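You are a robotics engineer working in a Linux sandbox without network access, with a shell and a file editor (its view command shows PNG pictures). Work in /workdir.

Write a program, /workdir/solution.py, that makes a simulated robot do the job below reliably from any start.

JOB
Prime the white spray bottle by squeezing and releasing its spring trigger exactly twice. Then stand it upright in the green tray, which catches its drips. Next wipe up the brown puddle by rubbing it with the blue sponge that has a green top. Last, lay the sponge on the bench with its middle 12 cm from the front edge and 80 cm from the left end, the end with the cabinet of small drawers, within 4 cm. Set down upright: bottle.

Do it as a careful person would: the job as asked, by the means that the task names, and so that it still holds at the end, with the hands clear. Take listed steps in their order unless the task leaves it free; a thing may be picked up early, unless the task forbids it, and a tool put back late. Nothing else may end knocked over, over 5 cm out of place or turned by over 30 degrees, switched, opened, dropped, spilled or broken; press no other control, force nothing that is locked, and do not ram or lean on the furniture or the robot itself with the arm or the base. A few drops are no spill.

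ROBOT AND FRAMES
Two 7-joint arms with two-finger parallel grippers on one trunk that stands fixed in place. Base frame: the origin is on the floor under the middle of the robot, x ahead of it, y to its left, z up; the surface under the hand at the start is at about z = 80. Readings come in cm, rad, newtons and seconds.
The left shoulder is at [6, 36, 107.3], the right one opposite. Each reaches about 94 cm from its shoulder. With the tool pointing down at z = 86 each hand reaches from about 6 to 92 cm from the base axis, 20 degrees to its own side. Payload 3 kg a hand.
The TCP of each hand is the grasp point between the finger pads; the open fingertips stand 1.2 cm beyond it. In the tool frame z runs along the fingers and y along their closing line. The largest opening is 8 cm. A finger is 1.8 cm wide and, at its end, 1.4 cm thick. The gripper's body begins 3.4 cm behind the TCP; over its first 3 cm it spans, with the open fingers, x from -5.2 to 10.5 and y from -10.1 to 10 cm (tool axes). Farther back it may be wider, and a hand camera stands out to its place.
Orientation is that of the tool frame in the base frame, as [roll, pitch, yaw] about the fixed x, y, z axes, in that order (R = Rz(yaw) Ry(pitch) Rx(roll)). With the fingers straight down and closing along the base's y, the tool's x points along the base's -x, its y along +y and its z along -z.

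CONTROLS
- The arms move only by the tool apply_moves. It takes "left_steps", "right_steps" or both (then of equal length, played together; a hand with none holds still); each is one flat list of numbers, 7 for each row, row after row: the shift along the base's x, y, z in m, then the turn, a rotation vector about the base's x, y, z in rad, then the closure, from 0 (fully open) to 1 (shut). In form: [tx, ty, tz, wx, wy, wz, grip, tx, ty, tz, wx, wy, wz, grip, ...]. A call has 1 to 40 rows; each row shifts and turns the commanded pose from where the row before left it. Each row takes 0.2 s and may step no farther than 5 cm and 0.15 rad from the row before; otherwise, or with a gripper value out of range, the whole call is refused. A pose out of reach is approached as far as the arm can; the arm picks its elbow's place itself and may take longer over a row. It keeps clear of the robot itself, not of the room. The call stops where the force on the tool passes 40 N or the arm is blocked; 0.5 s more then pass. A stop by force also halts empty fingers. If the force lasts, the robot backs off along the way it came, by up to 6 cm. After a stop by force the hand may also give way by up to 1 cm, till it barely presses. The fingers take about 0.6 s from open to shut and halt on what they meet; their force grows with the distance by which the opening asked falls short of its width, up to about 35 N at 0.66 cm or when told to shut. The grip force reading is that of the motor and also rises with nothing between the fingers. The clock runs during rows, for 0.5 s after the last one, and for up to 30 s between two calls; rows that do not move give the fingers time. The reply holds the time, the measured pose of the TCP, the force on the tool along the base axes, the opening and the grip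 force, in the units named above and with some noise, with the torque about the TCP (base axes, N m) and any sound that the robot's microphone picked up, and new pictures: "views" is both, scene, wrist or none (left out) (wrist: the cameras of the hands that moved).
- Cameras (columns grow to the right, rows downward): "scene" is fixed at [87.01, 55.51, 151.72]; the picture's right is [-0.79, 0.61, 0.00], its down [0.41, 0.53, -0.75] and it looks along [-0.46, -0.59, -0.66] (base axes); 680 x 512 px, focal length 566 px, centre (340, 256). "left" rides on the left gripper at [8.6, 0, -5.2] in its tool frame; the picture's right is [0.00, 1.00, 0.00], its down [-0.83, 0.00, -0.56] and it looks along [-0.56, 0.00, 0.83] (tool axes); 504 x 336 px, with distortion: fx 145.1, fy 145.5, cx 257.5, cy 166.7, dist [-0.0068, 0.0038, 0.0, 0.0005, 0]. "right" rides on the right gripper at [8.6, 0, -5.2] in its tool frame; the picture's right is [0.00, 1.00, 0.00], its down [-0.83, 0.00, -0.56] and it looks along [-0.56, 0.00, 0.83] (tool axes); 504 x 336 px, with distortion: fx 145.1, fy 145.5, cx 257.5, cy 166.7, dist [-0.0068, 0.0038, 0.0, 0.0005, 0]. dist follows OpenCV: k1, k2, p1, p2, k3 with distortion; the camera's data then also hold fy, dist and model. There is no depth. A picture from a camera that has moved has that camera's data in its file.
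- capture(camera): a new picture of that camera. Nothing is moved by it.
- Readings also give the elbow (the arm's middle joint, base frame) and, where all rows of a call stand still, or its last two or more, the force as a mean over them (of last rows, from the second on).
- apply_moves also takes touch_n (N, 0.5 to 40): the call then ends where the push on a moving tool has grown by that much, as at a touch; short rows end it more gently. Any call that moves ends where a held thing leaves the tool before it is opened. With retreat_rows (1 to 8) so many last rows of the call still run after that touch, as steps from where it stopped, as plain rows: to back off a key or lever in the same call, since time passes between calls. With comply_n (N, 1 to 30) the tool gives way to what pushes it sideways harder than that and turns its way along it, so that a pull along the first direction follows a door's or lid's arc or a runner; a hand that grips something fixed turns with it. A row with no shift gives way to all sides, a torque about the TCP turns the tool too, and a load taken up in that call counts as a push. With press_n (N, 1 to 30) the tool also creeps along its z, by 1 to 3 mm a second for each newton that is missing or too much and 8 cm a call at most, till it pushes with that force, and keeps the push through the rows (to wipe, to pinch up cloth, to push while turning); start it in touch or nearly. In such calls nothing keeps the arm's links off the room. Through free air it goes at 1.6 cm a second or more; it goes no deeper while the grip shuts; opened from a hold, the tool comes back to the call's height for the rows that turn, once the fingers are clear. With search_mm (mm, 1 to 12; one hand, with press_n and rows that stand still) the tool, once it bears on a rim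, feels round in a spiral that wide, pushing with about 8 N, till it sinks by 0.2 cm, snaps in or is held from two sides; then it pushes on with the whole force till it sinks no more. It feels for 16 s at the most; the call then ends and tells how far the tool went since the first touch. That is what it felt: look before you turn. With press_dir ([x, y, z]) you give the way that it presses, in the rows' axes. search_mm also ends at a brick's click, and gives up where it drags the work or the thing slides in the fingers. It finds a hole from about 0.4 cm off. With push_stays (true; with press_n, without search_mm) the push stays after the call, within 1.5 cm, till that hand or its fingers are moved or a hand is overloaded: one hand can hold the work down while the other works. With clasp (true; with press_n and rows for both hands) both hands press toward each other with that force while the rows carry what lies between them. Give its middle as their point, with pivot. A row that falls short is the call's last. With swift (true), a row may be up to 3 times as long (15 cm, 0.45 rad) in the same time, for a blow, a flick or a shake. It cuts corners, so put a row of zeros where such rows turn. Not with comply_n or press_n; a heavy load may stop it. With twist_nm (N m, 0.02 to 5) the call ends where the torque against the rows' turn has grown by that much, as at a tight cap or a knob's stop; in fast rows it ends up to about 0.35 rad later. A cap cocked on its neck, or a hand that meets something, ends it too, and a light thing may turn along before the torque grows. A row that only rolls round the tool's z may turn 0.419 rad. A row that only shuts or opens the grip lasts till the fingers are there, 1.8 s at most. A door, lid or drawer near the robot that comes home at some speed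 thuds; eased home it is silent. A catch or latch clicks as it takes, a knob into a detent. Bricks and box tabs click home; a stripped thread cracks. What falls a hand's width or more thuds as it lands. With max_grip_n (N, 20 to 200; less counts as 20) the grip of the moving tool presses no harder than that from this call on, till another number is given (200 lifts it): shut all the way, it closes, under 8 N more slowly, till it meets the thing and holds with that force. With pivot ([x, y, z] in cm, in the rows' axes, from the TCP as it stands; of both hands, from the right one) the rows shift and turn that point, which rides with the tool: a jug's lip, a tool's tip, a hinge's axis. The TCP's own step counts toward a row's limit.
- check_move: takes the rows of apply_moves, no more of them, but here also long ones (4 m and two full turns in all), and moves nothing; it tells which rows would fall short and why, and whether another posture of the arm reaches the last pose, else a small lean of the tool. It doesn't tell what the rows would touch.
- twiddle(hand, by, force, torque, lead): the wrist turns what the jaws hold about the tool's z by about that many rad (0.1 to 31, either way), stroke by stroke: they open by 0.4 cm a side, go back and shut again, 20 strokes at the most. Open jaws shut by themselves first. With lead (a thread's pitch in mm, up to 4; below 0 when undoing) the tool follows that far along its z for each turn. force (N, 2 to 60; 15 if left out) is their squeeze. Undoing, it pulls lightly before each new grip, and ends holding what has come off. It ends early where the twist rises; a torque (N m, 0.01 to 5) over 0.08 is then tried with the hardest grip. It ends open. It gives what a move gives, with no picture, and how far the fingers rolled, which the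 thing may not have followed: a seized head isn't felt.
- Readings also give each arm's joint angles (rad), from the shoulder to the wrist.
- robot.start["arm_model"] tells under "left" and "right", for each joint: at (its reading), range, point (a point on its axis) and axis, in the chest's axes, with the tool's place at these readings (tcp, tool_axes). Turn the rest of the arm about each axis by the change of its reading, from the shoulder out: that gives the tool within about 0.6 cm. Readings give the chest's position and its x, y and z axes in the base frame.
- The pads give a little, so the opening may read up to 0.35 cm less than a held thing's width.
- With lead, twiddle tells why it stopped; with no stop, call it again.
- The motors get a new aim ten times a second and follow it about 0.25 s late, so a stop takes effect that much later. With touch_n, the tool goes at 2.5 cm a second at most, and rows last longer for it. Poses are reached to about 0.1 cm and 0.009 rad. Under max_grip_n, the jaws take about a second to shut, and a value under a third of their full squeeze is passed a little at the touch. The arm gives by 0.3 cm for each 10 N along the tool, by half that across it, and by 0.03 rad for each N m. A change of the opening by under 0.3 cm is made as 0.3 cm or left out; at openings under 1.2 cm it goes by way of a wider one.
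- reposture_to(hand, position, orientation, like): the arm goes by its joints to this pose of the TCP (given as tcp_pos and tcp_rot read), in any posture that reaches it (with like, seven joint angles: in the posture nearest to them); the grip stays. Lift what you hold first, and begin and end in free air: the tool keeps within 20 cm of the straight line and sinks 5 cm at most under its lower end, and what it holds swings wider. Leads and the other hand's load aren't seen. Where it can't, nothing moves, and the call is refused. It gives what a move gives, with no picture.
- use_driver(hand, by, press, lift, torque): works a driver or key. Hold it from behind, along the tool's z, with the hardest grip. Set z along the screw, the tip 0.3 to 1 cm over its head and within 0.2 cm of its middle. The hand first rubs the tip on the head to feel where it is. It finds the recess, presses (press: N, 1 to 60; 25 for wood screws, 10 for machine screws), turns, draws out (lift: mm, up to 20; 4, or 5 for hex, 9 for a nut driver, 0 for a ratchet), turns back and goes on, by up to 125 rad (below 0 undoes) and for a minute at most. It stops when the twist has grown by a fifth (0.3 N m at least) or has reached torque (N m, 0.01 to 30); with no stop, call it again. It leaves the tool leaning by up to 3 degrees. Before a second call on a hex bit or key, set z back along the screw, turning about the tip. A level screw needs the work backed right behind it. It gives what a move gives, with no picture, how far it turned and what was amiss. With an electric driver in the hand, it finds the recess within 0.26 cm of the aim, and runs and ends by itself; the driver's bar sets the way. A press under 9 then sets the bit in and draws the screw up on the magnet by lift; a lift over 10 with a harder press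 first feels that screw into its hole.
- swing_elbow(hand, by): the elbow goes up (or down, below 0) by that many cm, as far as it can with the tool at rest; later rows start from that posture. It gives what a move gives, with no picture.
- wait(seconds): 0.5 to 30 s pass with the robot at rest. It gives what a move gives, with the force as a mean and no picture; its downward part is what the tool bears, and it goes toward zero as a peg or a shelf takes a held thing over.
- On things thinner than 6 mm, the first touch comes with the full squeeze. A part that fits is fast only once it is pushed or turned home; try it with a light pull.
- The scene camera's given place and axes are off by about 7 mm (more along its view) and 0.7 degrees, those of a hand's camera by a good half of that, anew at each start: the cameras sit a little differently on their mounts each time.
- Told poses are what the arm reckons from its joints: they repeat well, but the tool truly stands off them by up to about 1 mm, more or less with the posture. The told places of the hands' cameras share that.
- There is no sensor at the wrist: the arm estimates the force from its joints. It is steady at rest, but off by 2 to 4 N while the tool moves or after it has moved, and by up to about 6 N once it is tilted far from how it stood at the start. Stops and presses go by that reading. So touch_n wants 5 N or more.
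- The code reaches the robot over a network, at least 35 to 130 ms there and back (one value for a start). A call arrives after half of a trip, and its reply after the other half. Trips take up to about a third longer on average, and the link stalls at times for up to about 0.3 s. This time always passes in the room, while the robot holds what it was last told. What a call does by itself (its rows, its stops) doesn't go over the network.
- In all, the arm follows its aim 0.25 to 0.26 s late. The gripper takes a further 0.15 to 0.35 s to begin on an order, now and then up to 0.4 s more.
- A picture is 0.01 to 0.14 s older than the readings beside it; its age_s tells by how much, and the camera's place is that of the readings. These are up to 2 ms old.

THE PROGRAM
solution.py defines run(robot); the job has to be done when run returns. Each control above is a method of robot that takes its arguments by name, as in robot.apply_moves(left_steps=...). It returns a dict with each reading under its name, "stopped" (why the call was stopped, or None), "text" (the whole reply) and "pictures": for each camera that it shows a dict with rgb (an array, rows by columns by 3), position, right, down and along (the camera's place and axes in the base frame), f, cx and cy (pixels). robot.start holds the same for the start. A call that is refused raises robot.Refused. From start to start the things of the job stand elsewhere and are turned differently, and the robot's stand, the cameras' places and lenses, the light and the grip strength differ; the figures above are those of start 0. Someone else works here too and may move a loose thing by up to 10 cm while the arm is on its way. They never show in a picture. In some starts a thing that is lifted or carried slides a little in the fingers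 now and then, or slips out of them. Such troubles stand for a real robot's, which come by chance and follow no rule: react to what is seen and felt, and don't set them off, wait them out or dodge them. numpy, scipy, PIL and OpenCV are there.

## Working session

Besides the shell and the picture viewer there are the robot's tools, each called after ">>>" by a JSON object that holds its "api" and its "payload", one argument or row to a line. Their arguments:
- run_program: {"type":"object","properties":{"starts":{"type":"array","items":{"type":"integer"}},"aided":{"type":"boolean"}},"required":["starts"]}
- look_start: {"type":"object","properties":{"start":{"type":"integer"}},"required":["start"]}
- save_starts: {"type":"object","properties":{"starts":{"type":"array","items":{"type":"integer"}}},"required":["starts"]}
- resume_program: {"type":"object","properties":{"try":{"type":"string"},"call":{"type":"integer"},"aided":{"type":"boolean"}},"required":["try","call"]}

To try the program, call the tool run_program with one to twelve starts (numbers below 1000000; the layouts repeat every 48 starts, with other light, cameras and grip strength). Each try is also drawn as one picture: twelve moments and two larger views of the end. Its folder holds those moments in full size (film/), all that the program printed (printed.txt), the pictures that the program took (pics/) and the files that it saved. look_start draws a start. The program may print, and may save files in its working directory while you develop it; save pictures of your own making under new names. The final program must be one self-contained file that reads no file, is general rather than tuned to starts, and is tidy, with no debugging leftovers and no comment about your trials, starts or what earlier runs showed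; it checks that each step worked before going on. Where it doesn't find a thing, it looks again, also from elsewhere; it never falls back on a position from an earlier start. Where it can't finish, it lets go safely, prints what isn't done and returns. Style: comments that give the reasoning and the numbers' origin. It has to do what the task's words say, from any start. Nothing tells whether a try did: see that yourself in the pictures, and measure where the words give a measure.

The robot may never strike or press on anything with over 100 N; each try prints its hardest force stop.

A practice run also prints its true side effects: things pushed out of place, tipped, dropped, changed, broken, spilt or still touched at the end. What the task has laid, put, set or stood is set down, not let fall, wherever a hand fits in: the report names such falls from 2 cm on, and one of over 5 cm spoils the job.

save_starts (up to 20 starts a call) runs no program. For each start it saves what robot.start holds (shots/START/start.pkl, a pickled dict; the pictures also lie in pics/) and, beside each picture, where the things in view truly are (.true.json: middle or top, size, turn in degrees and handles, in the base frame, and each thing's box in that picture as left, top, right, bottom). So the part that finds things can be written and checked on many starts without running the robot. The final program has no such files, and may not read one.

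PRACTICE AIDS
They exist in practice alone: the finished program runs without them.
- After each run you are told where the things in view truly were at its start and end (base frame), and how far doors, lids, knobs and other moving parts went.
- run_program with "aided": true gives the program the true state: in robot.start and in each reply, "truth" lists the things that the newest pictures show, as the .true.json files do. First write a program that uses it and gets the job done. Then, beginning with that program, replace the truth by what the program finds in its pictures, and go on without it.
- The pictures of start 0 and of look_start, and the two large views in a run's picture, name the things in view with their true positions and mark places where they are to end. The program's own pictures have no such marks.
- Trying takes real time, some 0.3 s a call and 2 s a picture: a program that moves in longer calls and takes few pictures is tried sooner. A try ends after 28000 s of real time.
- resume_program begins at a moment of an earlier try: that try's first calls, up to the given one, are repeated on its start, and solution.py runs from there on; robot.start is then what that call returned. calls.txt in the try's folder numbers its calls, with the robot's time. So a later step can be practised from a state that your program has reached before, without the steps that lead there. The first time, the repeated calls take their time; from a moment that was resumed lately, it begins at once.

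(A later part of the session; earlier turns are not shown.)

```bash
cd /workdir && cat parts/20_kin.py parts/30_robot.py
```

```text
# ---------------------------------------------------------------------------- planning

class Kinematics:
    """One arm's joint chain, to choose a posture in which a whole path is within reach."""

    def __init__(self, model, chest):
        self.rest = np.array(model["at"])
        self.low, self.high = np.array(model["range"]).T
        self.low[3] = 0.45      # the elbow is straight here; beyond, it would bend backward
        self.points = chest.place(model["point"])
        self.joint_axes = np.array(model["axis"]) @ chest.axes.T
        self.joint_axes /= np.linalg.norm(self.joint_axes, axis=1, keepdims=True)
        tool_axes = Rotation.from_matrix(np.array(model["tool_axes"]).T).as_matrix()
        self.tool = chest.holding(Pose(np.array(model["tcp"]), tool_axes))
        self.shoulder = self.points[0]

    def forward(self, angles):
        """The tool's pose, and a point on each joint's axis with that axis."""
        link, points, axes = Pose(np.zeros(3), np.eye(3)), [], []
        turns = rotation(self.joint_axes * (angles - self.rest)[:, None])
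        for point, axis, turn in zip(self.points, self.joint_axes, turns):
            points.append(link.place(point))
            axes.append(link.axes @ axis)
            link = link.holding(Pose(point - turn @ point, turn))
        return link.holding(self.tool), np.array(points), np.array(axes)

    def solve(self, pose, angles, settle=0):
        """Joint angles for a pose by damped least squares, or None. During the first
        `settle` steps the spare freedom is used to ease the joints away from their limits."""
        for n in range(settle + 25):
            tool, points, axes = self.forward(angles)
            # Lengths count in units of 30 cm, about a link, to weigh like angles.
            error = np.r_[(pose.position - tool.position) / 30, turn_between(tool.axes, pose.axes)]
            if n >= settle and np.abs(error).max() < 0.003:
                return angles
            jacobian = np.vstack([np.cross(axes, tool.position - points).T / 30, axes.T])
            step = jacobian.T @ np.linalg.solve(jacobian @ jacobian.T + 0.003 * np.eye(6), error)
            if n < settle:
                spare = np.linalg.svd(jacobian)[2][-1]
                ease = np.exp(2 * (self.low - angles)) - np.exp(2 * (angles - self.high))
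                ease[2] -= 0.15 * angles[2]     # an untwisted upper arm keeps the elbow up
                step += spare * (spare @ ease)
            angles = np.clip(angles + step / max(1, 2 * np.abs(step).max()), self.low, self.high)
        return None

    def room(self, angles, bottle):
        """Angle left to the nearest joint limit; -1 if the links come near bench or bottle."""
        tool, points, _ = self.forward(angles)
        elbow, wrist, flange = points[3], points[4], points[6]
        links = np.vstack([np.linspace(elbow, wrist, 6), flange])
        # Links are up to 8 cm in radius. Things on the bench's front half are under 5 cm high.
        if elbow[2] < BENCH_Z + 28 or links[:, 2].min() < BENCH_Z + 14:
            return -1.0
        if bottle is not None:
            top = bottle.position + UP * 20
            offsets = links[:-1] - top
            offsets[:, 2] = np.maximum(offsets[:, 2], 0)
            if np.linalg.norm(offsets, axis=1).min() < 14:
                return -1.0
        return min((angles - self.low).min(), (self.high - angles).min())

    def follow(self, path, angles, bottle=None):
        """Least room along straight lines through the poses, and the angles at their end."""
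        least = self.room(angles, bottle)
        for one, other in itertools.pairwise(path):
            count = steps_between(one, other, 7, 0.4)
            for n in range(1, count + 1):
                angles = self.solve(one.toward(other, n / count), angles) if least > 0 else None
                if angles is None:
                    return -1.0, None
                least = min(least, self.room(angles, bottle))
        return least, angles

    def postures(self, pose):
        """Distinct easy postures for a pose: wrist straight or bent aside, hand either way."""
        found = []
        for forearm, roll in itertools.product((0.0, 1.4, -1.4), (-2.2, 0.6)):
            angles = self.solve(pose, np.array([0, 0.3, 0, 1.8, forearm, 1.2, roll]), settle=20)
            if angles is not None and all(np.abs(angles - old).max() > 0.5 for old in found):
                found.append(angles)
        return found

    def entry(self, pose):
        """A pose high over the given one, where the arm can change posture: the tool may sink
        5 cm and the hand is 10 cm wide, which still clears the bottle's 22.5 cm. It is drawn in
        so that the wrist (21 cm behind the TCP) stays well within reach at that height."""
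        high = pose.shifted(UP * (BENCH_Z + 40 - pose.position[2]))
        outward = (high.back(21).position - self.shoulder) * [1, 1, 0]
        return high.shifted(-outward * max(0.0, 1 - 62 / np.linalg.norm(outward)))


@dataclass
class Plan:
    """A way to work on a thing: which hand, its pose in the thing's frame, its posture."""
    hand: str
    grip: Pose
    entry: Pose
    angles: np.ndarray
    merit: float
    turn: float = 0.0       # of the thing, while it is carried


def plan_path(arm, way_in, onward, bottle):
    """Best posture for coming in along `way_in` and going on along `onward`, as
    (room, entry pose, joint angles there)."""
    entry = arm.entry(way_in[0])
    options = [(-1.0, entry, None)]
    for angles in arm.postures(way_in[-1]):
        room, first = arm.follow([*way_in[::-1], entry], angles, bottle)
        if room > 0:
            options.append((min(room, arm.follow([way_in[-1], *onward], angles)[0]), entry, first))
    return max(options, key=lambda option: option[0])


# The trigger's front lies 4.7 cm ahead of the neck's axis and the collar's back 1.6 cm behind
# it; the jaws come in midway. At a height of 16.4 cm the 1.8 cm wide fingers bear on both and
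# pass under the head's tail at 18.1 cm. A slight downward slope lifts the wrist off the bench.
SQUEEZE_POINT = np.array([1.5, 0.0, 16.4])
SQUEEZE_SLOPE = np.radians(8)
STAND_OFF = 16.0


def squeeze_plans(arms, bottle):
    """Ways to take trigger and collar between the jaws from one side, the easiest first."""
    plans = []
    for hand, side, roll in itertools.product(HANDS, (1, -1), (1, -1)):
        fingers = np.array([0, side * np.cos(SQUEEZE_SLOPE), -np.sin(SQUEEZE_SLOPE)])
        grip = Pose(SQUEEZE_POINT, tool_frame(fingers, np.array([roll, 0.0, 0.0])))
        pose = bottle.holding(grip)
        room, entry, angles = plan_path(arms[hand], [pose.back(STAND_OFF), pose], [], bottle)
        if room > 0.15:
            # The back of the bench has tall things and a shelf: prefer to stay in front.
            depth = max(0.0, pose.back(STAND_OFF + 21).position[0] - 80)
            plans.append(Plan(hand, grip, entry, angles, min(room, 0.7) - 0.02 * depth))
    return sorted(plans, key=lambda plan: -plan.merit)


def head_grip(facing, lean):
    """The jaws across the head's flat sides, over the neck so that the bottle hangs plumb.

    With facing = pi the camera is on the nozzle's side and sees the orange parts. A leaning
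    hand is drawn back until the head stays 3 cm short of the palm (which begins at 3.4 cm).
    """
    grip = Pose(np.array([0.0, 0.0, 20.5]), hand_down(facing, lean))
    head = np.vstack([points for _, points in BOTTLE.parts[-3:]])
    return grip.back(max(0.0, -grip.local(head)[:, 2].min() - 3.0))


def carry_path(start, end, turn, height):
    """Poses of a thing that is lifted, taken over while turning by `turn`, and lowered."""
    middle = standing(*(start.position + end.position)[:2] / 2, start.yaw + turn / 2)
    last = standing(*end.position[:2], start.yaw + turn)
    return [pose.shifted(UP * height) for pose in (start, middle, last)] + [last]


def turns_onto(start, end):
    """Turns that line a thing's long side up with that of the goal, the smallest first."""
    least = wrap(end.yaw - start.yaw, np.pi)
    return [least, least - np.copysign(np.pi, least)]


def carry_plan(arms, bottle, goal, turns):
    """A way to take the bottle by its head and stand it at the goal, or None. The hand leans
    only where it could not reach that far otherwise."""
    for leans in ([0.0], [0.35, -0.35], [0.7, -0.7]):
        plans = []
        for hand, facing, lean, turn in itertools.product(HANDS, (np.pi, 0.0), leans, turns):
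            grip = head_grip(facing, lean)
            pose = bottle.holding(grip)
            onward = [step.holding(grip) for step in carry_path(bottle, goal, turn, 4.0)]
            room, entry, angles = plan_path(arms[hand], [pose.back(8), pose], onward, bottle)
            if room > 0.15:
                merit = min(room, 0.4) + 0.1 * facing - 0.03 * abs(turn)
                plans.append(Plan(hand, grip, entry, angles, merit, turn))
        if plans:
            return max(plans, key=lambda plan: plan.merit)
    return None


# ------------------------------------------------------------------------------- robot

def posed(x, y, z, yaw, lean=0.0):
    return Pose(np.array([x, y, z], float), hand_down(yaw, lean))


HIGH = BENCH_Z + 40
PARKED = {"right": posed(42, -58, HIGH, 0), "left": posed(42, 58, HIGH, 0)}
# From each of these a hand's camera takes in some 60 by 140 cm of the bench.
VANTAGES = {
    "right": [posed(65, -22, HIGH, 0), posed(56, -42, HIGH, 0.7), posed(56, 0, HIGH, -0.6)],
    "left": [posed(60, 20, HIGH, 0), posed(56, 0, HIGH, 0.6), posed(56, 42, HIGH, -0.7)],
}
CORNER_VANTAGES = [posed(60, 72, HIGH, np.pi / 2, 0.25), posed(54, 80, HIGH, 1.3, 0.35)]


class Body:
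    """The robot's controls in terms of poses, with a check on each move."""

    def __init__(self, robot):
        self.robot = robot
        self.state = robot.start
        chest = Pose(np.array(self.state["chest position"]), np.array(self.state["chest axes"]).T)
        self.arms = {hand: Kinematics(self.state["arm_model"][hand], chest) for hand in HANDS}
        self.grey = {name: white_balance(p["rgb"]) for name, p in self.state["pictures"].items()}
        self.mounts = {}
        self.closure = dict.fromkeys(HANDS, 0.0)
        self.clicks = 0

    def pose(self, hand):
        return Pose(np.array(self.state[hand + "_tcp_pos"]),
                    Rotation.from_euler("xyz", self.state[hand + "_tcp_rot"]).as_matrix())

    def angles(self, hand):
        return np.array(self.state[hand + "_joint angles"])

    def width(self, hand):
        return self.state[hand + "_gripper_width"]

    def squeeze_force(self, hand):
        return self.state[hand + "_grip_force"]

    def call(self, control, **arguments):
        """Runs a control and returns why it stopped, or None."""
        try:
            self.state = getattr(self.robot, control)(**arguments)
        except self.robot.Refused as refusal:
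            raise Trouble(f"{control} was refused: {refusal}") from refusal
        self.clicks += "click" in str(self.state.get("heard", ""))
        return self.state["stopped"]

    def play(self, hand, rows, **options):
        """Plays rows of (shift in cm, turn) with the grip as it is."""
        for first in range(0, len(rows), 40):
            steps = [float(value) for row in rows[first:first + 40]
                     for value in (*row[:3] / 100, *row[3:], self.closure[hand])]
            stopped = self.call("apply_moves", **{hand + "_steps": steps}, **options)
            if stopped:
                return stopped
        return None

    def rows_to(self, hand, target, speed):
        """A straight move that starts and ends softly; its peak speed is `speed` cm/s."""
        now = self.pose(hand)
        count = steps_between(now, target, speed * 0.2 * 2 / np.pi, 0.09)
        shares = np.diff(1 - np.cos(np.linspace(0, np.pi, count + 1))) / 2
        whole = np.r_[target.position - now.position, turn_between(now.axes, target.axes)]
        return np.outer(shares, whole)

    def at(self, hand, target, slack=0.4):
        return steps_between(self.pose(hand), target, slack, slack / 10) == 1

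    def move(self, hand, target, speed=20.0):
        """Goes straight to a pose through free air."""
        for _ in range(2):
            stopped = self.play(hand, np.vstack([self.rows_to(hand, target, speed), np.zeros(6)]))
            if stopped:
                raise Trouble(f"the {hand} hand was {stopped}")
            if self.at(hand, target):
                return
        if not self.at(hand, target, 1.0):
            raise Trouble(f"the {hand} hand can't reach its place")

    def feel(self, hand, target, force=6.0):
        """Creeps toward a pose; True if it met something. The force reading is off by up to
        4 N in motion, so a touch counts only if a second try gets no farther."""
        for attempt in range(4):
            before = self.pose(hand).position
            if not self.play(hand, self.rows_to(hand, target, 4.0), touch_n=force):
                return False
            if attempt and np.linalg.norm(self.pose(hand).position - before) < 0.25:
                break
        return True

    def grip(self, hand, width):
        """Sets the opening. A yielding thing can end the call early, so a wait follows."""
        self.closure[hand] = 1 - width / OPEN
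        self.play(hand, np.zeros((3, 6)))
        self.call("wait", seconds=0.5)

    def rise(self, hand):
        """Up to the height at which nothing on the bench is in the way."""
        now = self.pose(hand)
        if now.position[2] < HIGH - 3:
            if now.position[2] < BENCH_Z + 25:
                self.move(hand, now.shifted(UP * (BENCH_Z + 26 - now.position[2])))
            self.move(hand, self.arms[hand].entry(now))

    def travel(self, hand, target, angles=None):
        """Takes the empty hand to a high pose, in the given or else the plainest posture."""
        if angles is None:
            seed = np.array([0, 0, 0, 2.0, 0, 1.1, 0])
            angles = self.arms[hand].solve(target, seed, settle=10)
            angles = seed if angles is None else angles
        if self.at(hand, target, 1.0) and np.abs(self.angles(hand) - angles).max() < 0.5:
            return
        self.rise(hand)
        stopped = self.call("reposture_to", hand=hand, position=target.position.tolist(),
                            orientation=Rotation.from_matrix(target.axes).as_euler("xyz").tolist(),
                            like=angles.tolist())
        if stopped or not self.at(hand, target, 2.0):
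            raise Trouble(f"the {hand} arm did not get into its posture")

    def take_turn(self, hand):
        """Parks the other arm, so that this one has the bench to itself."""
        other = HANDS[1 - HANDS.index(hand)]
        self.travel(other, PARKED[other])

    def picture(self, camera):
        return self.robot.capture(camera=camera)["pictures"][camera]

    def look(self, camera):
        """A new view; in a hand's view the hand itself counts as not seen."""
        view = View(self.picture(camera), self.grey[camera], self.mounts.get(camera, np.zeros(4)))
        if camera in HANDS:
            view.hide(self.pose(camera).place(solid) for solid in hand_solids(self.width(camera)))
        return view

    def calibrate(self, hand):
        """Measures the camera's mount, from pictures with different things behind the pads."""
        pictures = [self.robot.start["pictures"][hand]]
        for place in (PARKED[hand], *VANTAGES[hand]):
            if len(pictures) > 1:
                self.take_turn(hand)
            self.travel(hand, place)
            pictures.append(self.picture(hand))
            error = mount_error(pictures, self.pose(hand))
            if error is not None:
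                self.mounts[hand] = error
                return
        print(f"The {hand} camera's mount could not be measured; its told place is used.")
```

```bash
cd /workdir && cat parts/40_job.py parts/90_dev.py build.sh lib.py
```

```text
# --------------------------------------------------------------------------------- job

STROKES = 2
TRIES = 5               # for each step, before it is given up
TRAY_FLOOR = 0.3        # over the bench
TRAY_INSIDE = np.array([6.8, 4.3])      # half length and half width of that floor
SPONGE_PLACE = np.array([12.0, -80.0, 0.0])     # from the bench's front left corner
SPONGE_GRIP_Z = 2.2     # the fingertips then stay 1 cm over the bench
SPONGE_SQUEEZED = 2.8   # foam squashed this far holds well and keeps a broad underside
WIPE_FORCE = 6.0


def stands_in(bottle, tray):
    foot = tray.local(bottle.place(BOTTLE.parts[0][1]))[:, :2]
    return bool((np.abs(foot) < TRAY_INSIDE + 0.3).all())


def hand_clearance(poses, bottle):
    """Room between the upright bottle and a hand that points down, low over the bench."""
    # Discs (x, y, radius) that cover the hand's body, its wrist and its camera.
    discs = np.array([[0, -7.5, 3.5], [0, 7.5, 3.5], [0, 0, 7.0], [8.5, 0, 2.5]])
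    centres = np.array([pose.place(discs * [1, 1, 0]) for pose in poses])
    return (np.linalg.norm((centres - bottle.position)[..., :2], axis=-1) - discs[:, 2]).min() - 6


def rubbing_path(spots, yaw):
    """Places for the sponge's middle that rub to and fro over all the spots. The strokes run
    across the sponge, in lanes at most 4 cm apart, less than half of its length."""
    frame = standing(0, 0, yaw)
    local = spots @ frame.axes[:2, :2]
    middle, half = (local.max(0) + local.min(0)) / 2, np.ptp(local, axis=0) / 2
    spread, stroke = max(half[0] - 2.0, 0.0), max(half[1], 3.0)
    lanes = np.linspace(-spread, spread, 1 + int(np.ceil(spread / 2)))
    corners = [(0, 0)] + [(lane, side * stroke) for lane in lanes for side in (-1, 1, -1)] + [(0, 0)]
    return [frame.place([*(middle + corner), 0]) for corner in corners]


class Job(Body):
    """The task's steps. Each looks at the bench afresh, so it can simply be run again."""

    def __init__(self, robot):
        super().__init__(robot)
        self.strokes = 0
        self.bottle = None      # where these were last seen
        self.tray = None
        self.corner = None
        self.puddle = None      # all of it, as first seen
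        self.wet = None         # what is left of it
        self.holder = None      # the hand that holds something low over the bench

    # ------------------------------------------------------------------------- looking

    def find(self, shape, hand):
        """Looks for a thing from one vantage after another, then with the other hand."""
        for looker in sorted(HANDS, key=lambda other: other != hand):
            self.take_turn(looker)
            for vantage in VANTAGES[looker]:
                self.travel(looker, vantage)
                found = search(self.look_past_bottle(looker, shape), shape)
                if found:
                    return found
        raise Trouble(f"the {shape.name} is not to be seen")

    def look_past_bottle(self, hand, shape=None):
        """A view in which the bottle, with its green label and orange parts, is left out."""
        view = self.look(hand)
        if shape is not BOTTLE and self.bottle:
            view.hide(BOTTLE.solids(self.bottle))
        return view

    def follow(self, shape, hand, expected, slack):
        """Looks again from close by: someone may have moved the thing meanwhile."""
        found = track(self.look_past_bottle(hand, shape), shape, expected)
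        if not found:
            raise Trouble(f"the {shape.name} is not where it was")
        turned = wrap(found.yaw - expected.yaw, shape.period)
        if gap(found, expected) > slack or abs(turned) > 0.35:
            raise Trouble(f"the {shape.name} has been moved")
        return standing(*found.position[:2], expected.yaw + turned)

    def get_ready(self):
        for hand in HANDS:
            self.rise(hand)
        for hand in HANDS:
            if hand not in self.mounts:
                self.calibrate(hand)

    # -------------------------------------------------------------------------- bottle

    def prime(self):
        while self.strokes < STROKES:
            self.bottle = self.find(BOTTLE, "right")
            plans = squeeze_plans(self.arms, self.bottle)
            if plans and plans[0].merit > 0.3:
                self.pump(plans[0])
            else:
                self.restage(lambda pose: any(p.merit > 0.5 for p in squeeze_plans(self.arms, pose)))

    def pump(self, plan):
        """Works the trigger of the standing bottle by shutting the jaws on trigger and collar."""
        hand = plan.hand
        self.take_turn(hand)
        self.travel(hand, plan.entry, plan.angles)
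        for distance, slack in ((STAND_OFF, 3.0), (8.0, 1.5), (4.0, 1.0)):
            self.move(hand, self.bottle.holding(plan.grip).back(distance))
            self.bottle = self.follow(BOTTLE, hand, self.bottle, slack)
        try:
            self.move(hand, self.bottle.holding(plan.grip).back(4.0))
            if self.feel(hand, self.bottle.holding(plan.grip), 5.0):
                raise Trouble("the fingers met something beside the trigger")
            while self.strokes < STROKES:
                self.stroke(hand)
        finally:
            self.grip(hand, OPEN)
            self.move(hand, self.pose(hand).back(10.0), speed=10.0)

    def stroke(self, hand):
        """One squeeze and release. Trigger and collar span 6.3 cm at rest and 5.3 cm at the
        stop, where the pump clicks; without the trigger the jaws would close much farther."""
        clicks = self.clicks
        self.grip(hand, 0.0)
        at_stop = 4.9 < self.width(hand) < 5.6
        self.grip(hand, OPEN)
        if self.clicks == clicks and not at_stop:
            raise Trouble("the trigger was not pulled home")
        self.strokes += 1

    def restage(self, handy):
        """Turns the bottle, or brings it nearer, so that it stands in a way that is `handy`."""
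        bottle = self.bottle
        others = [self.find(TRAY, "right"), self.find(SPONGE, "left")]
        for nearer, turn in itertools.product((0, 6, 12), (0.0, 0.6, -0.6, 1.2, -1.2)):
            goal = standing(bottle.position[0] - nearer, bottle.position[1], bottle.yaw + turn)
            # 13 cm is the tray's half diagonal plus the bottle's half width.
            free = nearer == 0 or (goal.position[0] > 66 and all(gap(goal, o) > 13 for o in others))
            plan = free and handy(goal) and carry_plan(self.arms, bottle, goal, [turn])
            if plan:
                self.pick_bottle(plan)
                self.carry_bottle(plan, goal, 1.5)
                self.set_bottle_down(plan.hand, 0.0)
                return
        raise Trouble("the bottle stands out of reach")

    def pick_bottle(self, plan):
        hand = plan.hand
        self.take_turn(hand)
        self.travel(hand, plan.entry, plan.angles)
        # Seen from a little aside, the collar and the trigger show under the head.
        for distance, aside, slack in ((10.0, 5.0, 3.0), (5.0, 4.0, 1.5)):
            over = self.bottle.holding(plan.grip).back(distance)
            inward = np.sign(over.local(self.arms[hand].shoulder)[1]) * over.axes[:, 1]
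            self.move(hand, over.shifted(aside * inward))
            self.bottle = self.follow(BOTTLE, hand, self.bottle, slack)
        grasp = self.bottle.holding(plan.grip)
        self.move(hand, grasp.back(5.0))
        if self.feel(hand, grasp):
            raise Trouble("the fingers met something over the bottle")
        self.grip(hand, 0.0)
        self.holder = hand
        self.check_bottle_held(hand)

    def check_bottle_held(self, hand):
        if not 1.9 < self.width(hand) < 2.9:       # the head is 2.4 cm wide
            raise Trouble("the bottle is not in the fingers")

    def held_bottle(self, plan):
        """Where the bottle hangs now; it may have slid or swung in the fingers."""
        self.check_bottle_held(plan.hand)
        expected = self.pose(plan.hand).holding(plan.grip.inverse())
        seen = refine(self.look(plan.hand), BOTTLE, expected, in_jaws)
        self.bottle = seen if seen.match > BOTTLE.least_match else expected
        plan.grip = self.bottle.inverse().holding(self.pose(plan.hand))
        return self.bottle

    def carry_bottle(self, plan, goal, height):
        """Takes the held bottle over a goal, slowly and no higher than needed."""
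        for step in carry_path(self.bottle, goal, plan.turn, height)[:-1]:
            self.move(plan.hand, step.holding(plan.grip), speed=10.0)
            self.held_bottle(plan)

    def set_bottle_down(self, hand, floor):
        hang = self.bottle.position[2] - BENCH_Z - floor
        start = self.pose(hand)
        if not self.feel(hand, start.shifted(-UP * (hang + 1.0))):
            raise Trouble("the bottle found nothing to stand on")
        self.bottle = standing(*self.bottle.position[:2], self.bottle.yaw)
        self.let_go()

    def let_go(self):
        hand, self.holder = self.holder, None
        self.grip(hand, OPEN)
        self.move(hand, self.pose(hand).shifted(UP * 5.0), speed=10.0)

    def stand_in_tray(self):
        for _ in range(TRIES):
            self.bottle = self.find(BOTTLE, "right")
            self.tray = self.find(TRAY, "right")
            if stands_in(self.bottle, self.tray):
                return
            plan = carry_plan(self.arms, self.bottle, self.tray, turns_onto(self.bottle, self.tray))
            if not plan:
                self.restage(lambda pose: carry_plan(self.arms, pose, self.tray, turns_onto(pose, self.tray)))
                continue
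            self.pick_bottle(plan)
            # The rim is 2.2 cm high.
            self.carry_bottle(plan, self.tray, 3.8)
            self.centre_over_tray(plan)
            self.set_bottle_down(plan.hand, TRAY_FLOOR)
        raise Trouble("the bottle does not stand in the tray")

    def centre_over_tray(self, plan):
        for _ in range(4):
            tray = track(self.look_past_bottle(plan.hand), TRAY, self.tray)
            if not tray:
                raise Trouble("the tray is not where it was")
            self.tray = tray
            plan.turn = turns_onto(self.bottle, tray)[0]
            if gap(self.bottle, tray) < 0.5 and abs(plan.turn) < 0.15:
                return
            goal = standing(*tray.position[:2], self.bottle.yaw + plan.turn).shifted(UP * 3.8)
            self.move(plan.hand, goal.holding(plan.grip), speed=10.0)
            self.held_bottle(plan)
        raise Trouble("the bottle could not be brought over the tray")

    # -------------------------------------------------------------------------- sponge

    def measure_bench(self):
        self.take_turn("left")
        for vantage in CORNER_VANTAGES:
            self.travel("left", vantage)
            self.corner = bench_corner(self.look("left"))
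            if self.corner:
                return
        raise Trouble("the bench's corner is not to be seen")

    def find_puddle(self):
        """The largest brown patch on the bare front 30 cm of the bench, with its splashes."""
        xs, ys = self.corner.position[0] + np.arange(0, 30, 0.25), np.arange(-45, 70, 0.25)
        for vantage in VANTAGES["left"]:
            self.travel("left", vantage)
            patches = brown_patches(self.look_past_bottle("left"), xs, ys)
            largest = max(patches, key=len, default=[])
            if len(largest) * 0.25 ** 2 > 8:        # cm2; leads and stains are smaller
                spots = np.vstack(patches)
                self.puddle = self.wet = spots[np.linalg.norm(spots - largest.mean(0), axis=1) < 8]
                return
        raise Trouble("the puddle is not to be seen")

    def wet_spots(self, hand):
        """What is left of the puddle in a new view, or None if the place is not in view."""
        view = self.look_past_bottle(hand)
        if view.shows(np.column_stack([self.puddle, np.full(len(self.puddle), BENCH_Z)])) < 0.97:
            return None
        xs, ys = (np.arange(low - 4, high + 4, 0.15) for low, high in zip(self.puddle.min(0), self.puddle.max(0)))
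        patches = [patch for patch in brown_patches(view, xs, ys) if len(patch) >= 4]
        return np.vstack([np.empty((0, 2)), *patches])

    def handy_yaws(self, place, yaws):
        """Those headings of the left hand, pointing down at a place, that its wrist allows."""
        arm = self.arms["left"]
        outward = np.arctan2(*(place - arm.shoulder)[1::-1])
        # The last joint reads about the hand's heading less that of the arm.
        yaws = [outward + wrap(yaw - outward + 0.8) - 0.8 for yaw in yaws]
        return [yaw for yaw in yaws if arm.low[6] + 0.4 < yaw - outward < arm.high[6] - 0.4]

    def pick_sponge(self):
        """Takes the sponge across its width; returns the hand's heading."""
        hand = "left"
        sponge = self.find(SPONGE, hand)
        self.take_turn(hand)
        grasps = {yaw: Pose(sponge.position + UP * SPONGE_GRIP_Z, hand_down(yaw))
                  for yaw in self.handy_yaws(sponge.position, [sponge.yaw, sponge.yaw + np.pi])}
        yaw = max(grasps, key=lambda y: min(hand_clearance([grasps[y]], self.bottle), 3) - abs(y + 0.4))
        grip = sponge.inverse().holding(grasps[yaw])
        self.travel(hand, self.arms[hand].entry(grasps[yaw]))
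        for distance, slack in ((14.0, 3.0), (4.5, 1.5)):
            self.move(hand, sponge.holding(grip).back(distance))
            sponge = self.follow(SPONGE, hand, sponge, slack)
        self.move(hand, sponge.holding(grip).back(4.5))
        if self.feel(hand, sponge.holding(grip)):
            raise Trouble("the fingers met something over the sponge")
        self.grip(hand, SPONGE_SQUEEZED)
        self.holder = hand
        self.check_sponge_held()
        return yaw

    def check_sponge_held(self):
        if self.squeeze_force("left") < 3.0:        # empty jaws at this opening read about 0
            raise Trouble("the sponge is not in the fingers")

    def carry_sponge(self, place, yaw_now, yaw):
        """Lifts the sponge 2.5 cm, enough for the flat things about, and takes it over a place."""
        start = self.pose("left").position
        for share in (0.0, 0.5, 1.0):
            x, y = (start + share * (place - start))[:2]
            height = BENCH_Z + SPONGE_GRIP_Z + 2.5
            self.move("left", posed(x, y, height, yaw_now + share * (yaw - yaw_now)), speed=12.0)
            self.check_sponge_held()

    def lower_sponge(self):
        now = self.pose("left")
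        self.feel("left", now.shifted(UP * (BENCH_Z + SPONGE_GRIP_Z - 0.4 - now.position[2])), 5.0)

    def rub(self, yaw_now):
        """Rubs over what is wet, with the hand turned so that it stays clear of the bottle."""
        def merit(yaw):
            poses = [Pose(place, hand_down(yaw)) for place in rubbing_path(self.wet, yaw)]
            return min(hand_clearance(poses, self.bottle), 3) - 0.2 * abs(yaw - yaw_now)

        middle = np.r_[self.wet.mean(0), BENCH_Z]
        yaw = max(self.handy_yaws(middle, yaw_now + np.arange(12) * np.pi / 6), key=merit)
        path = rubbing_path(self.wet, yaw)
        self.carry_sponge(path[0], yaw_now, yaw)
        self.lower_sponge()
        rows = []
        for one, other in itertools.pairwise(path):
            count = int(np.linalg.norm(other - one) / 1.6) + 1      # up to 8 cm/s
            rows += [np.r_[(other - one) / count, 0, 0, 0]] * count
        for _ in range(2):
            stopped = self.play("left", rows, press_n=WIPE_FORCE)
            self.check_sponge_held()
            if stopped:
                raise Trouble(f"the rubbing was {stopped}")
        return yaw

    def wipe(self):
        if not self.corner:
            self.measure_bench()
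        if self.puddle is None:
            self.find_puddle()
        if not len(self.wet):
            return
        yaw = self.pick_sponge()
        for _ in range(TRIES):
            yaw = self.rub(yaw)
            # From the left of it, the camera sees the whole place past the sponge.
            aside = np.r_[self.puddle.mean(0) + [3, 14], BENCH_Z]
            self.carry_sponge(aside, yaw, 0.0)
            yaw = 0.0
            left_over = self.wet_spots("left")
            if left_over is not None:
                self.wet = left_over
            if not len(self.wet):
                return
        raise Trouble("some of the puddle is left")

    def lay_sponge(self):
        goal = Pose(self.corner.place(SPONGE_PLACE), np.eye(3))
        for _ in range(TRIES):
            yaw = 0.0 if self.holder else self.pick_sponge()
            self.carry_sponge(goal.position, yaw, yaw)
            self.lower_sponge()
            self.let_go()
            # Half of the allowed 4 cm is left for the error of seeing.
            if gap(self.find(SPONGE, "left"), goal) < 2.0:
                return
        raise Trouble("the sponge does not lie in its place")

    # ------------------------------------------------------------------------ the whole

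    def recover(self):
        """Sets down whatever is held and gets the hands clear."""
        if self.holder:
            now = self.pose(self.holder)
            if self.width(self.holder) > 1.0 and self.squeeze_force(self.holder) > 3.0:
                self.feel(self.holder, now.shifted(-UP * min(5.0, now.position[2] - BENCH_Z - 1.8)))
            self.let_go()
        for hand in HANDS:
            self.rise(hand)

    def attempt(self, step):
        """Runs a step until it works; False if it never does."""
        for _ in range(TRIES):
            try:
                step()
                return True
            except Trouble as trouble:
                print(f"{step.__name__}: {trouble}")
                try:
                    self.recover()
                except Trouble as further:
                    print(f"while letting go: {further}")
        return False


def run(robot):
    job = Job(robot)
    steps = [job.get_ready, job.prime, job.stand_in_tray, job.wipe, job.lay_sponge]
    for n, step in enumerate(steps):
        if not job.attempt(step):
            print("Not done:", ", ".join(left.__name__ for left in steps[n:]))
            return
    print("Done.")


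# ---- development wrapper
import pickle as _pk, traceback as _tb, sys as _sys, time as _time
_log=open('log.txt','w')
_print=print
def L(*a): _log.write(' '.join(str(x) for x in a)+'\n');_log.flush()
def print(*a): _print(*a);L('PRINT',*a)
np.set_printoptions(precision=2,suppress=True,linewidth=200)
_T={}
def _true(name):
    T=_T.get('t')
    if not T: return None
    if isinstance(T,dict):T=T.get('things',T)
    key={'bottle':'bench cleaner bottle','tray':'passed parts tray','sponge':'sponge'}[name]
    for t in T:
        if t['name']==key and ('centre' in t or 'top' in t):
            c=np.array(t.get('centre') or t['top'],float)
            if name=='bottle':
                a=np.radians(t['yaw']+180);c=c-.85*heading(a);c[2]-=11.25;return c,a,t['tilt']
            c[2]=80
            return c,(np.radians(t['yaw']) if 'yaw' in t else None),t.get('top_z')
class _R:
    def __init__(s,r): s.r=r;s.start=r.start;s.Refused=r.Refused;s.n=0
    def __getattr__(s,k):
        def f(**a):
            s.n+=1
            r=getattr(s.r,k)(**a)
            if r.get('truth'):_T['t']=r['truth']
            st=[x.name for x in _tb.extract_stack()[:-1] if x.name not in('call','play','attempt','run','_run','<module>','picture')][-3:]
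            if k=='capture':
                _T['pic']=s.n
                _pk.dump(dict(pic=r['pictures'][a['camera']],cam=a['camera'],truth=r.get('truth'),state={q:v for q,v in _T['job'].state.items() if q not in('pictures','truth')},mount=_T['job'].mounts.get(a['camera']),grey=_T['job'].grey[a['camera']],st=st),open(f'p{s.n:03d}.pkl','wb'))
            else:
                h=a.get('hand') or ('left' if 'left_steps' in a else 'right' if 'right_steps' in a else _T.get('h','right'));_T['h']=h
                L(s.n,r['t'],'/'.join(st),k[:5],h[0],r[h+'_tcp_pos'],'F',r[h+'_force'],'w',r[h+'_gripper_width'],'g',r[h+'_grip_force'],r.get('heard') or '',(r['stopped'] or '')[:90])
            return r
        return f
def _wrap(fn,label):
    def g(view,shape,*a,**k):
        _T['d']=_T.get('d',0)+1
        try: f=fn(view,shape,*a,**k)
        finally: _T['d']-=1
        if _T['d']==0:
            t=_true(shape.name.split()[-1])
            L('   ',label,_T.get('pic'),shape.name,f and (f'{f.position} yaw {np.degrees(f.yaw):.0f} tilt {np.degrees(np.arccos(min(1,f.axes[2,2]))):.0f} m {f.match:.2f}'),
              '' if not t else f'TRUE {t[0]} {t[2]}'+(f' ERR {f.position-t[0]} '+(f'{np.degrees(wrap(f.yaw-t[1],shape.period)):.0f}' if t[1] is not None else '') if f else ''))
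        return f
    return g
search=_wrap(search,'search');track=_wrap(track,'track');refine=_wrap(refine,'refine')
_init=Job.__init__
def _i(s,r): _init(s,r);_T['job']=s
Job.__init__=_i
_ws=Job.wet_spots
def _w(s,*a,**k):
    r=_ws(s,*a,**k);L('    wet',_T.get('pic'),None if r is None else (len(r),r.mean(0) if len(r) else ''));return r
Job.wet_spots=_w
_run=run
def run(robot):
    t=_time.process_time()
    try: _run(_R(robot))
    finally:
        j=_T['job'];L('mounts',j.mounts,'corner',j.corner and (j.corner.position,j.corner.yaw),'clicks',j.clicks,'strokes',j.strokes,'puddle',None if j.puddle is None else (j.puddle.min(0),j.puddle.max(0)),'cpu',_time.process_time()-t)
cd /workdir
cat parts/00_head.py parts/10_vision.py parts/20_kin.py parts/30_robot.py parts/40_job.py > solution.py
[ "$1" = dev ] && cat parts/90_dev.py >> solution.py
python3 -m py_compile solution.py
import pickle, json, numpy as np, cv2
def load(s):
    st=pickle.load(open(f'/workdir/shots/{s}/start.pkl','rb'))
    th=[]
    seen=set()
    for c in ('scene','right','left'):
        for t in json.load(open(f'/workdir/shots/{s}/pics/000_{c}.true.json'))['things']:
            k=(t['name'],str(t.get('centre')),str(t.get('top')))
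            if k not in seen: seen.add(k); th.append(t)
    return st,th
def get(th,name,key='centre'):
    for t in th:
        if t['name']==name and key in t: return t
def sheet(ims,cols,path,labels=None):
    h=max(i.shape[0] for i in ims);w=max(i.shape[1] for i in ims)
    rows=(len(ims)+cols-1)//cols
    S=np.zeros((rows*h,cols*w,3),np.uint8)
    for k,i in enumerate(ims):
        i=i.copy()
        if labels: cv2.putText(i,str(labels[k]),(5,20),0,0.6,(255,255,0),2)
        S[k//cols*h:k//cols*h+i.shape[0],k%cols*w:k%cols*w+i.shape[1]]=i
    cv2.imwrite(path,S[...,::-1])
def snaps(d,names,cols,path='/workdir/v/a.png',k=1.0):
    ims=[list(pickle.load(open(f'{d}/{n}.pkl','rb'))['pictures'].values())[0]['rgb'] for n in names]
    ims=[cv2.resize(i,(int(504*k),int(336*k)),interpolation=cv2.INTER_AREA) for i in ims]
    sheet(ims,cols,path,names)
```

```bash
cd /workdir && ls runs/ runs/007_start3 runs/007_start3/film && cut -c1-220 runs/007_start3/log.txt | head -70
```

```text
runs/:
004_start20
005_start0
006_start4
007_start3

runs/007_start3:
calls.txt
film
film.png
log.txt
p004.pkl
p006.pkl
p008.pkl
p010.pkl
p012.pkl
p015.pkl
p017.pkl
p019.pkl
p036.pkl
p038.pkl
p040.pkl
p043.pkl
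p045.pkl
p047.pkl
p050.pkl
p052.pkl
p054.pkl
p057.pkl
p059.pkl
p061.pkl
p064.pkl
p066.pkl
p068.pkl
p071.pkl
p073.pkl
p075.pkl
p078.pkl
p080.pkl
p082.pkl
p085.pkl
p087.pkl
p089.pkl
p092.pkl
p094.pkl
p096.pkl
p099.pkl
p101.pkl
p103.pkl
pics
printed.txt
solution.py

runs/007_start3/film:
00_0s.png
01_14s.png
02_34s.png
03_45s.png
04_56s.png
05_68s.png
06_88s.png
07_100s.png
08_112s.png
09_129s.png
10_155s.png
11_167s.png
1 1.8 get_ready/rise/move apply r [62.2, -22.51, 119.98] F [-0.1, -1.6, 0.7] w 8.0 g 0.1  
2 3.2 get_ready/rise/move apply l [58.77, 18.75, 119.95] F [1.9, 1.0, -1.1] w 8.0 g 0.1  
3 4.9 get_ready/calibrate/travel repos r [41.86, -58.06, 120.02] F [1.8, -0.5, 0.8] w 8.0 g 0.1  
5 7.4 get_ready/calibrate/travel repos l [41.95, 58.04, 119.97] F [0.6, -0.2, -3.0] w 8.0 g 0.1  
7 10.6 prime/find/travel repos r [65.02, -22.16, 119.93] F [0.7, -1.0, 2.3] w 8.0 g 0.1  
    search 8 bottle None TRUE [ 67.69 -11.3   79.95] 0
9 13.9 prime/find/travel repos r [56.05, -41.96, 119.97] F [1.6, -0.9, 2.3] w 8.0 g 0.1  
    search 10 bottle None TRUE [ 67.69 -11.3   79.95] 0
11 17.7 prime/find/travel repos r [56.03, 0.05, 119.99] F [-1.0, -1.7, 0.8] w 8.0 g 0.0  
    search 12 bottle [ 67.66 -11.27  80.  ] yaw -141 tilt 0 m 0.72 TRUE [ 67.69 -11.3   79.95] 0 ERR [-0.03  0.03  0.05] 3
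13 22.8 prime/pump/travel repos r [55.13, -1.87, 120.01] F [0.5, -1.7, 1.7] w 8.0 g 0.0  
14 25.3 prime/pump/move apply r [56.6, 0.18, 98.66] F [-0.1, 1.6, 2.1] w 8.0 g 0.2  
    track 15 bottle [ 67.89 -11.44  80.  ] yaw -143 tilt 0 m 0.83 TRUE [ 67.69 -11.3   79.95] 0 ERR [ 0.2  -0.14  0.05] 1
16 27.0 prime/pump/move apply r [61.99, -6.06, 97.48] F [-0.7, 2.1, 1.0] w 8.0 g 0.0  
    track 17 bottle [ 67.83 -11.39  80.  ] yaw -143 tilt 0 m 0.85 TRUE [ 67.69 -11.3   79.95] 0 ERR [ 0.14 -0.09  0.05] 1
18 28.3 prime/pump/move apply r [64.21, -9.12, 96.91] F [-0.8, 0.4, 2.4] w 8.0 g 0.0  
    track 19 bottle [ 67.8  -11.37  80.  ] yaw -143 tilt 0 m 0.86 TRUE [ 67.69 -11.3   79.95] 0 ERR [ 0.11 -0.07  0.05] 1
20 29.5 prime/pump/move apply r [64.21, -9.12, 97.01] F [0.1, 1.2, 1.5] w 8.0 g 0.1  
21 32.0 prime/pump/feel apply r [66.59, -12.3, 96.35] F [-0.7, 1.3, 1.6] w 8.0 g 0.1  
22 33.8 pump/stroke/grip apply r [66.59, -12.25, 96.38] F [0.2, 1.1, 1.0] w 5.13 g 38.5 click 
23 34.8 pump/stroke/grip wait r [66.59, -12.26, 96.38] F [0.2, 1.1, 1.0] w 5.13 g 38.3  
24 36.2 pump/stroke/grip apply r [66.58, -12.26, 96.37] F [-0.9, 0.4, 0.9] w 8.0 g 0.0  
25 37.3 pump/stroke/grip wait r [66.58, -12.26, 96.37] F [-0.9, 0.5, 0.8] w 8.0 g 0.0  
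26 39.0 pump/stroke/grip apply r [66.57, -12.27, 96.4] F [-0.3, 0.6, 2.3] w 4.95 g 39.1 click 
27 40.1 pump/stroke/grip wait r [66.57, -12.27, 96.4] F [-0.3, 0.5, 2.3] w 4.95 g 38.4  
28 41.7 pump/stroke/grip apply r [66.56, -12.27, 96.4] F [-0.4, 0.3, 2.6] w 7.96 g 0.1  
29 42.8 pump/stroke/grip wait r [66.56, -12.27, 96.4] F [-0.5, 0.3, 2.5] w 7.96 g 0.4  
30 43.9 prime/pump/grip apply r [66.56, -12.27, 96.4] F [-0.5, 0.3, 2.5] w 7.96 g 0.3  
31 45.0 prime/pump/grip wait r [66.56, -12.27, 96.4] F [-0.4, 0.2, 2.6] w 7.96 g 0.3  
32 47.4 prime/pump/move apply r [60.63, -4.39, 97.71] F [-1.4, 0.5, -2.2] w 7.96 g 0.0  
33 49.0 travel/rise/move apply r [60.57, -4.36, 105.88] F [-0.8, 0.6, -3.2] w 7.96 g 0.0  
34 50.9 travel/rise/move apply r [59.33, -5.96, 120.06] F [1.2, 0.8, -4.3] w 7.96 g 0.1  
35 53.5 stand_in_tray/find/travel repos r [65.0, -22.0, 120.03] F [0.2, 0.2, 1.4] w 7.96 g 0.1 thud, thud, thud 
    search 36 bottle None TRUE [ 10.83 -61.25  -8.05] 92
37 56.0 stand_in_tray/find/travel repos r [55.96, -41.98, 120.05] F [0.3, 0.7, 0.8] w 7.96 g 0.0  
    search 38 bottle None TRUE [ 10.28 -62.36  -9.05] 95
39 59.8 stand_in_tray/find/travel repos r [55.94, -0.02, 120.06] F [1.4, -2.4, 3.4] w 7.96 g 0.2  
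    search 40 bottle None TRUE [ 10.28 -62.36  -9.05] 95
41 63.1 find/take_turn/travel repos r [41.96, -57.98, 119.99] F [0.4, 0.6, 1.2] w 7.96 g 0.1  
42 65.7 stand_in_tray/find/travel repos l [60.0, 20.12, 120.02] F [0.7, 0.0, 0.8] w 8.0 g 0.0  
    search 43 bottle None TRUE [ 10.28 -62.36  -9.05] 95
44 68.2 stand_in_tray/find/travel repos l [56.01, 0.06, 120.03] F [2.2, 1.5, -0.1] w 8.0 g 0.1  
    search 45 bottle None TRUE [ 10.28 -62.36  -9.05] 95
46 72.8 stand_in_tray/find/travel repos l [56.0, 41.94, 120.02] F [0.6, 1.0, 0.4] w 8.0 g 0.1  
    search 47 bottle None TRUE [ 10.28 -62.36  -9.05] 95
PRINT stand_in_tray: the bottle is not to be seen
48 74.6 find/take_turn/travel repos l [41.92, 57.97, 120.02] F [4.2, 1.1, 1.0] w 8.0 g 0.1  
49 77.1 stand_in_tray/find/travel repos r [64.98, -22.14, 119.98] F [0.9, -0.9, 1.1] w 7.96 g 0.0  
    search 50 bottle None TRUE [ 10.28 -62.36  -9.05] 95
51 80.4 stand_in_tray/find/travel repos r [56.07, -41.97, 120.05] F [1.5, -1.2, 1.4] w 7.96 g 0.1  
    search 52 bottle None TRUE [ 10.28 -62.36  -9.05] 95
53 84.2 stand_in_tray/find/travel repos r [55.99, 0.06, 119.98] F [0.4, -0.8, 0.9] w 7.96 g 0.0  
    search 54 bottle None TRUE [ 10.28 -62.36  -9.05] 95
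55 87.7 find/take_turn/travel repos r [42.0, -57.98, 119.97] F [0.8, 0.0, -0.1] w 7.96 g 0.0  
56 90.2 stand_in_tray/find/travel repos l [60.03, 20.09, 120.0] F [-0.3, 1.4, 0.3] w 8.0 g 0.1  
    search 57 bottle None TRUE [ 10.28 -62.36  -9.05] 95
58 93.5 stand_in_tray/find/travel repos l [56.01, -0.02, 119.95] F [1.8, 1.6, 1.4] w 8.0 g 0.0  
    search 59 bottle None TRUE [ 10.28 -62.36  -9.05] 95
60 97.3 stand_in_tray/find/travel repos l [56.05, 42.03, 119.96] F [2.6, 1.1, -1.4] w 8.0 g 0.0  
    search 61 bottle None TRUE [ 10.28 -62.36  -9.05] 95
PRINT stand_in_tray: the bottle is not to be seen
62 99.6 find/take_turn/travel repos l [42.06, 57.9, 120.03] F [-0.2, 0.8, -0.2] w 8.0 g 0.1  
63 102.1 stand_in_tray/find/travel repos r [65.04, -22.13, 120.02] F [0.6, -0.5, 1.1] w 7.96 g 0.0  
    search 64 bottle None TRUE [ 10.28 -62.36  -9.05] 95
65 105.3 stand_in_tray/find/travel repos r [55.98, -41.97, 119.98] F [1.1, -0.3, 2.2] w 7.96 g 0.1  
    search 66 bottle None TRUE [ 10.28 -62.36  -9.05] 95
67 109.1 stand_in_tray/find/travel repos r [56.03, 0.04, 120.0] F [1.2, -1.3, 2.6] w 7.96 g 0.1  
    search 68 bottle None TRUE [ 10.28 -62.36  -9.05] 95
69 112.5 find/take_turn/travel repos r [41.95, -58.01, 120.02] F [0.1, 0.8, 3.4] w 7.96 g 0.1  
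70 115.1 stand_in_tray/find/travel repos l [60.05, 20.15, 119.97] F [0.3, 2.6, -1.0] w 8.0 g 0.0  
```

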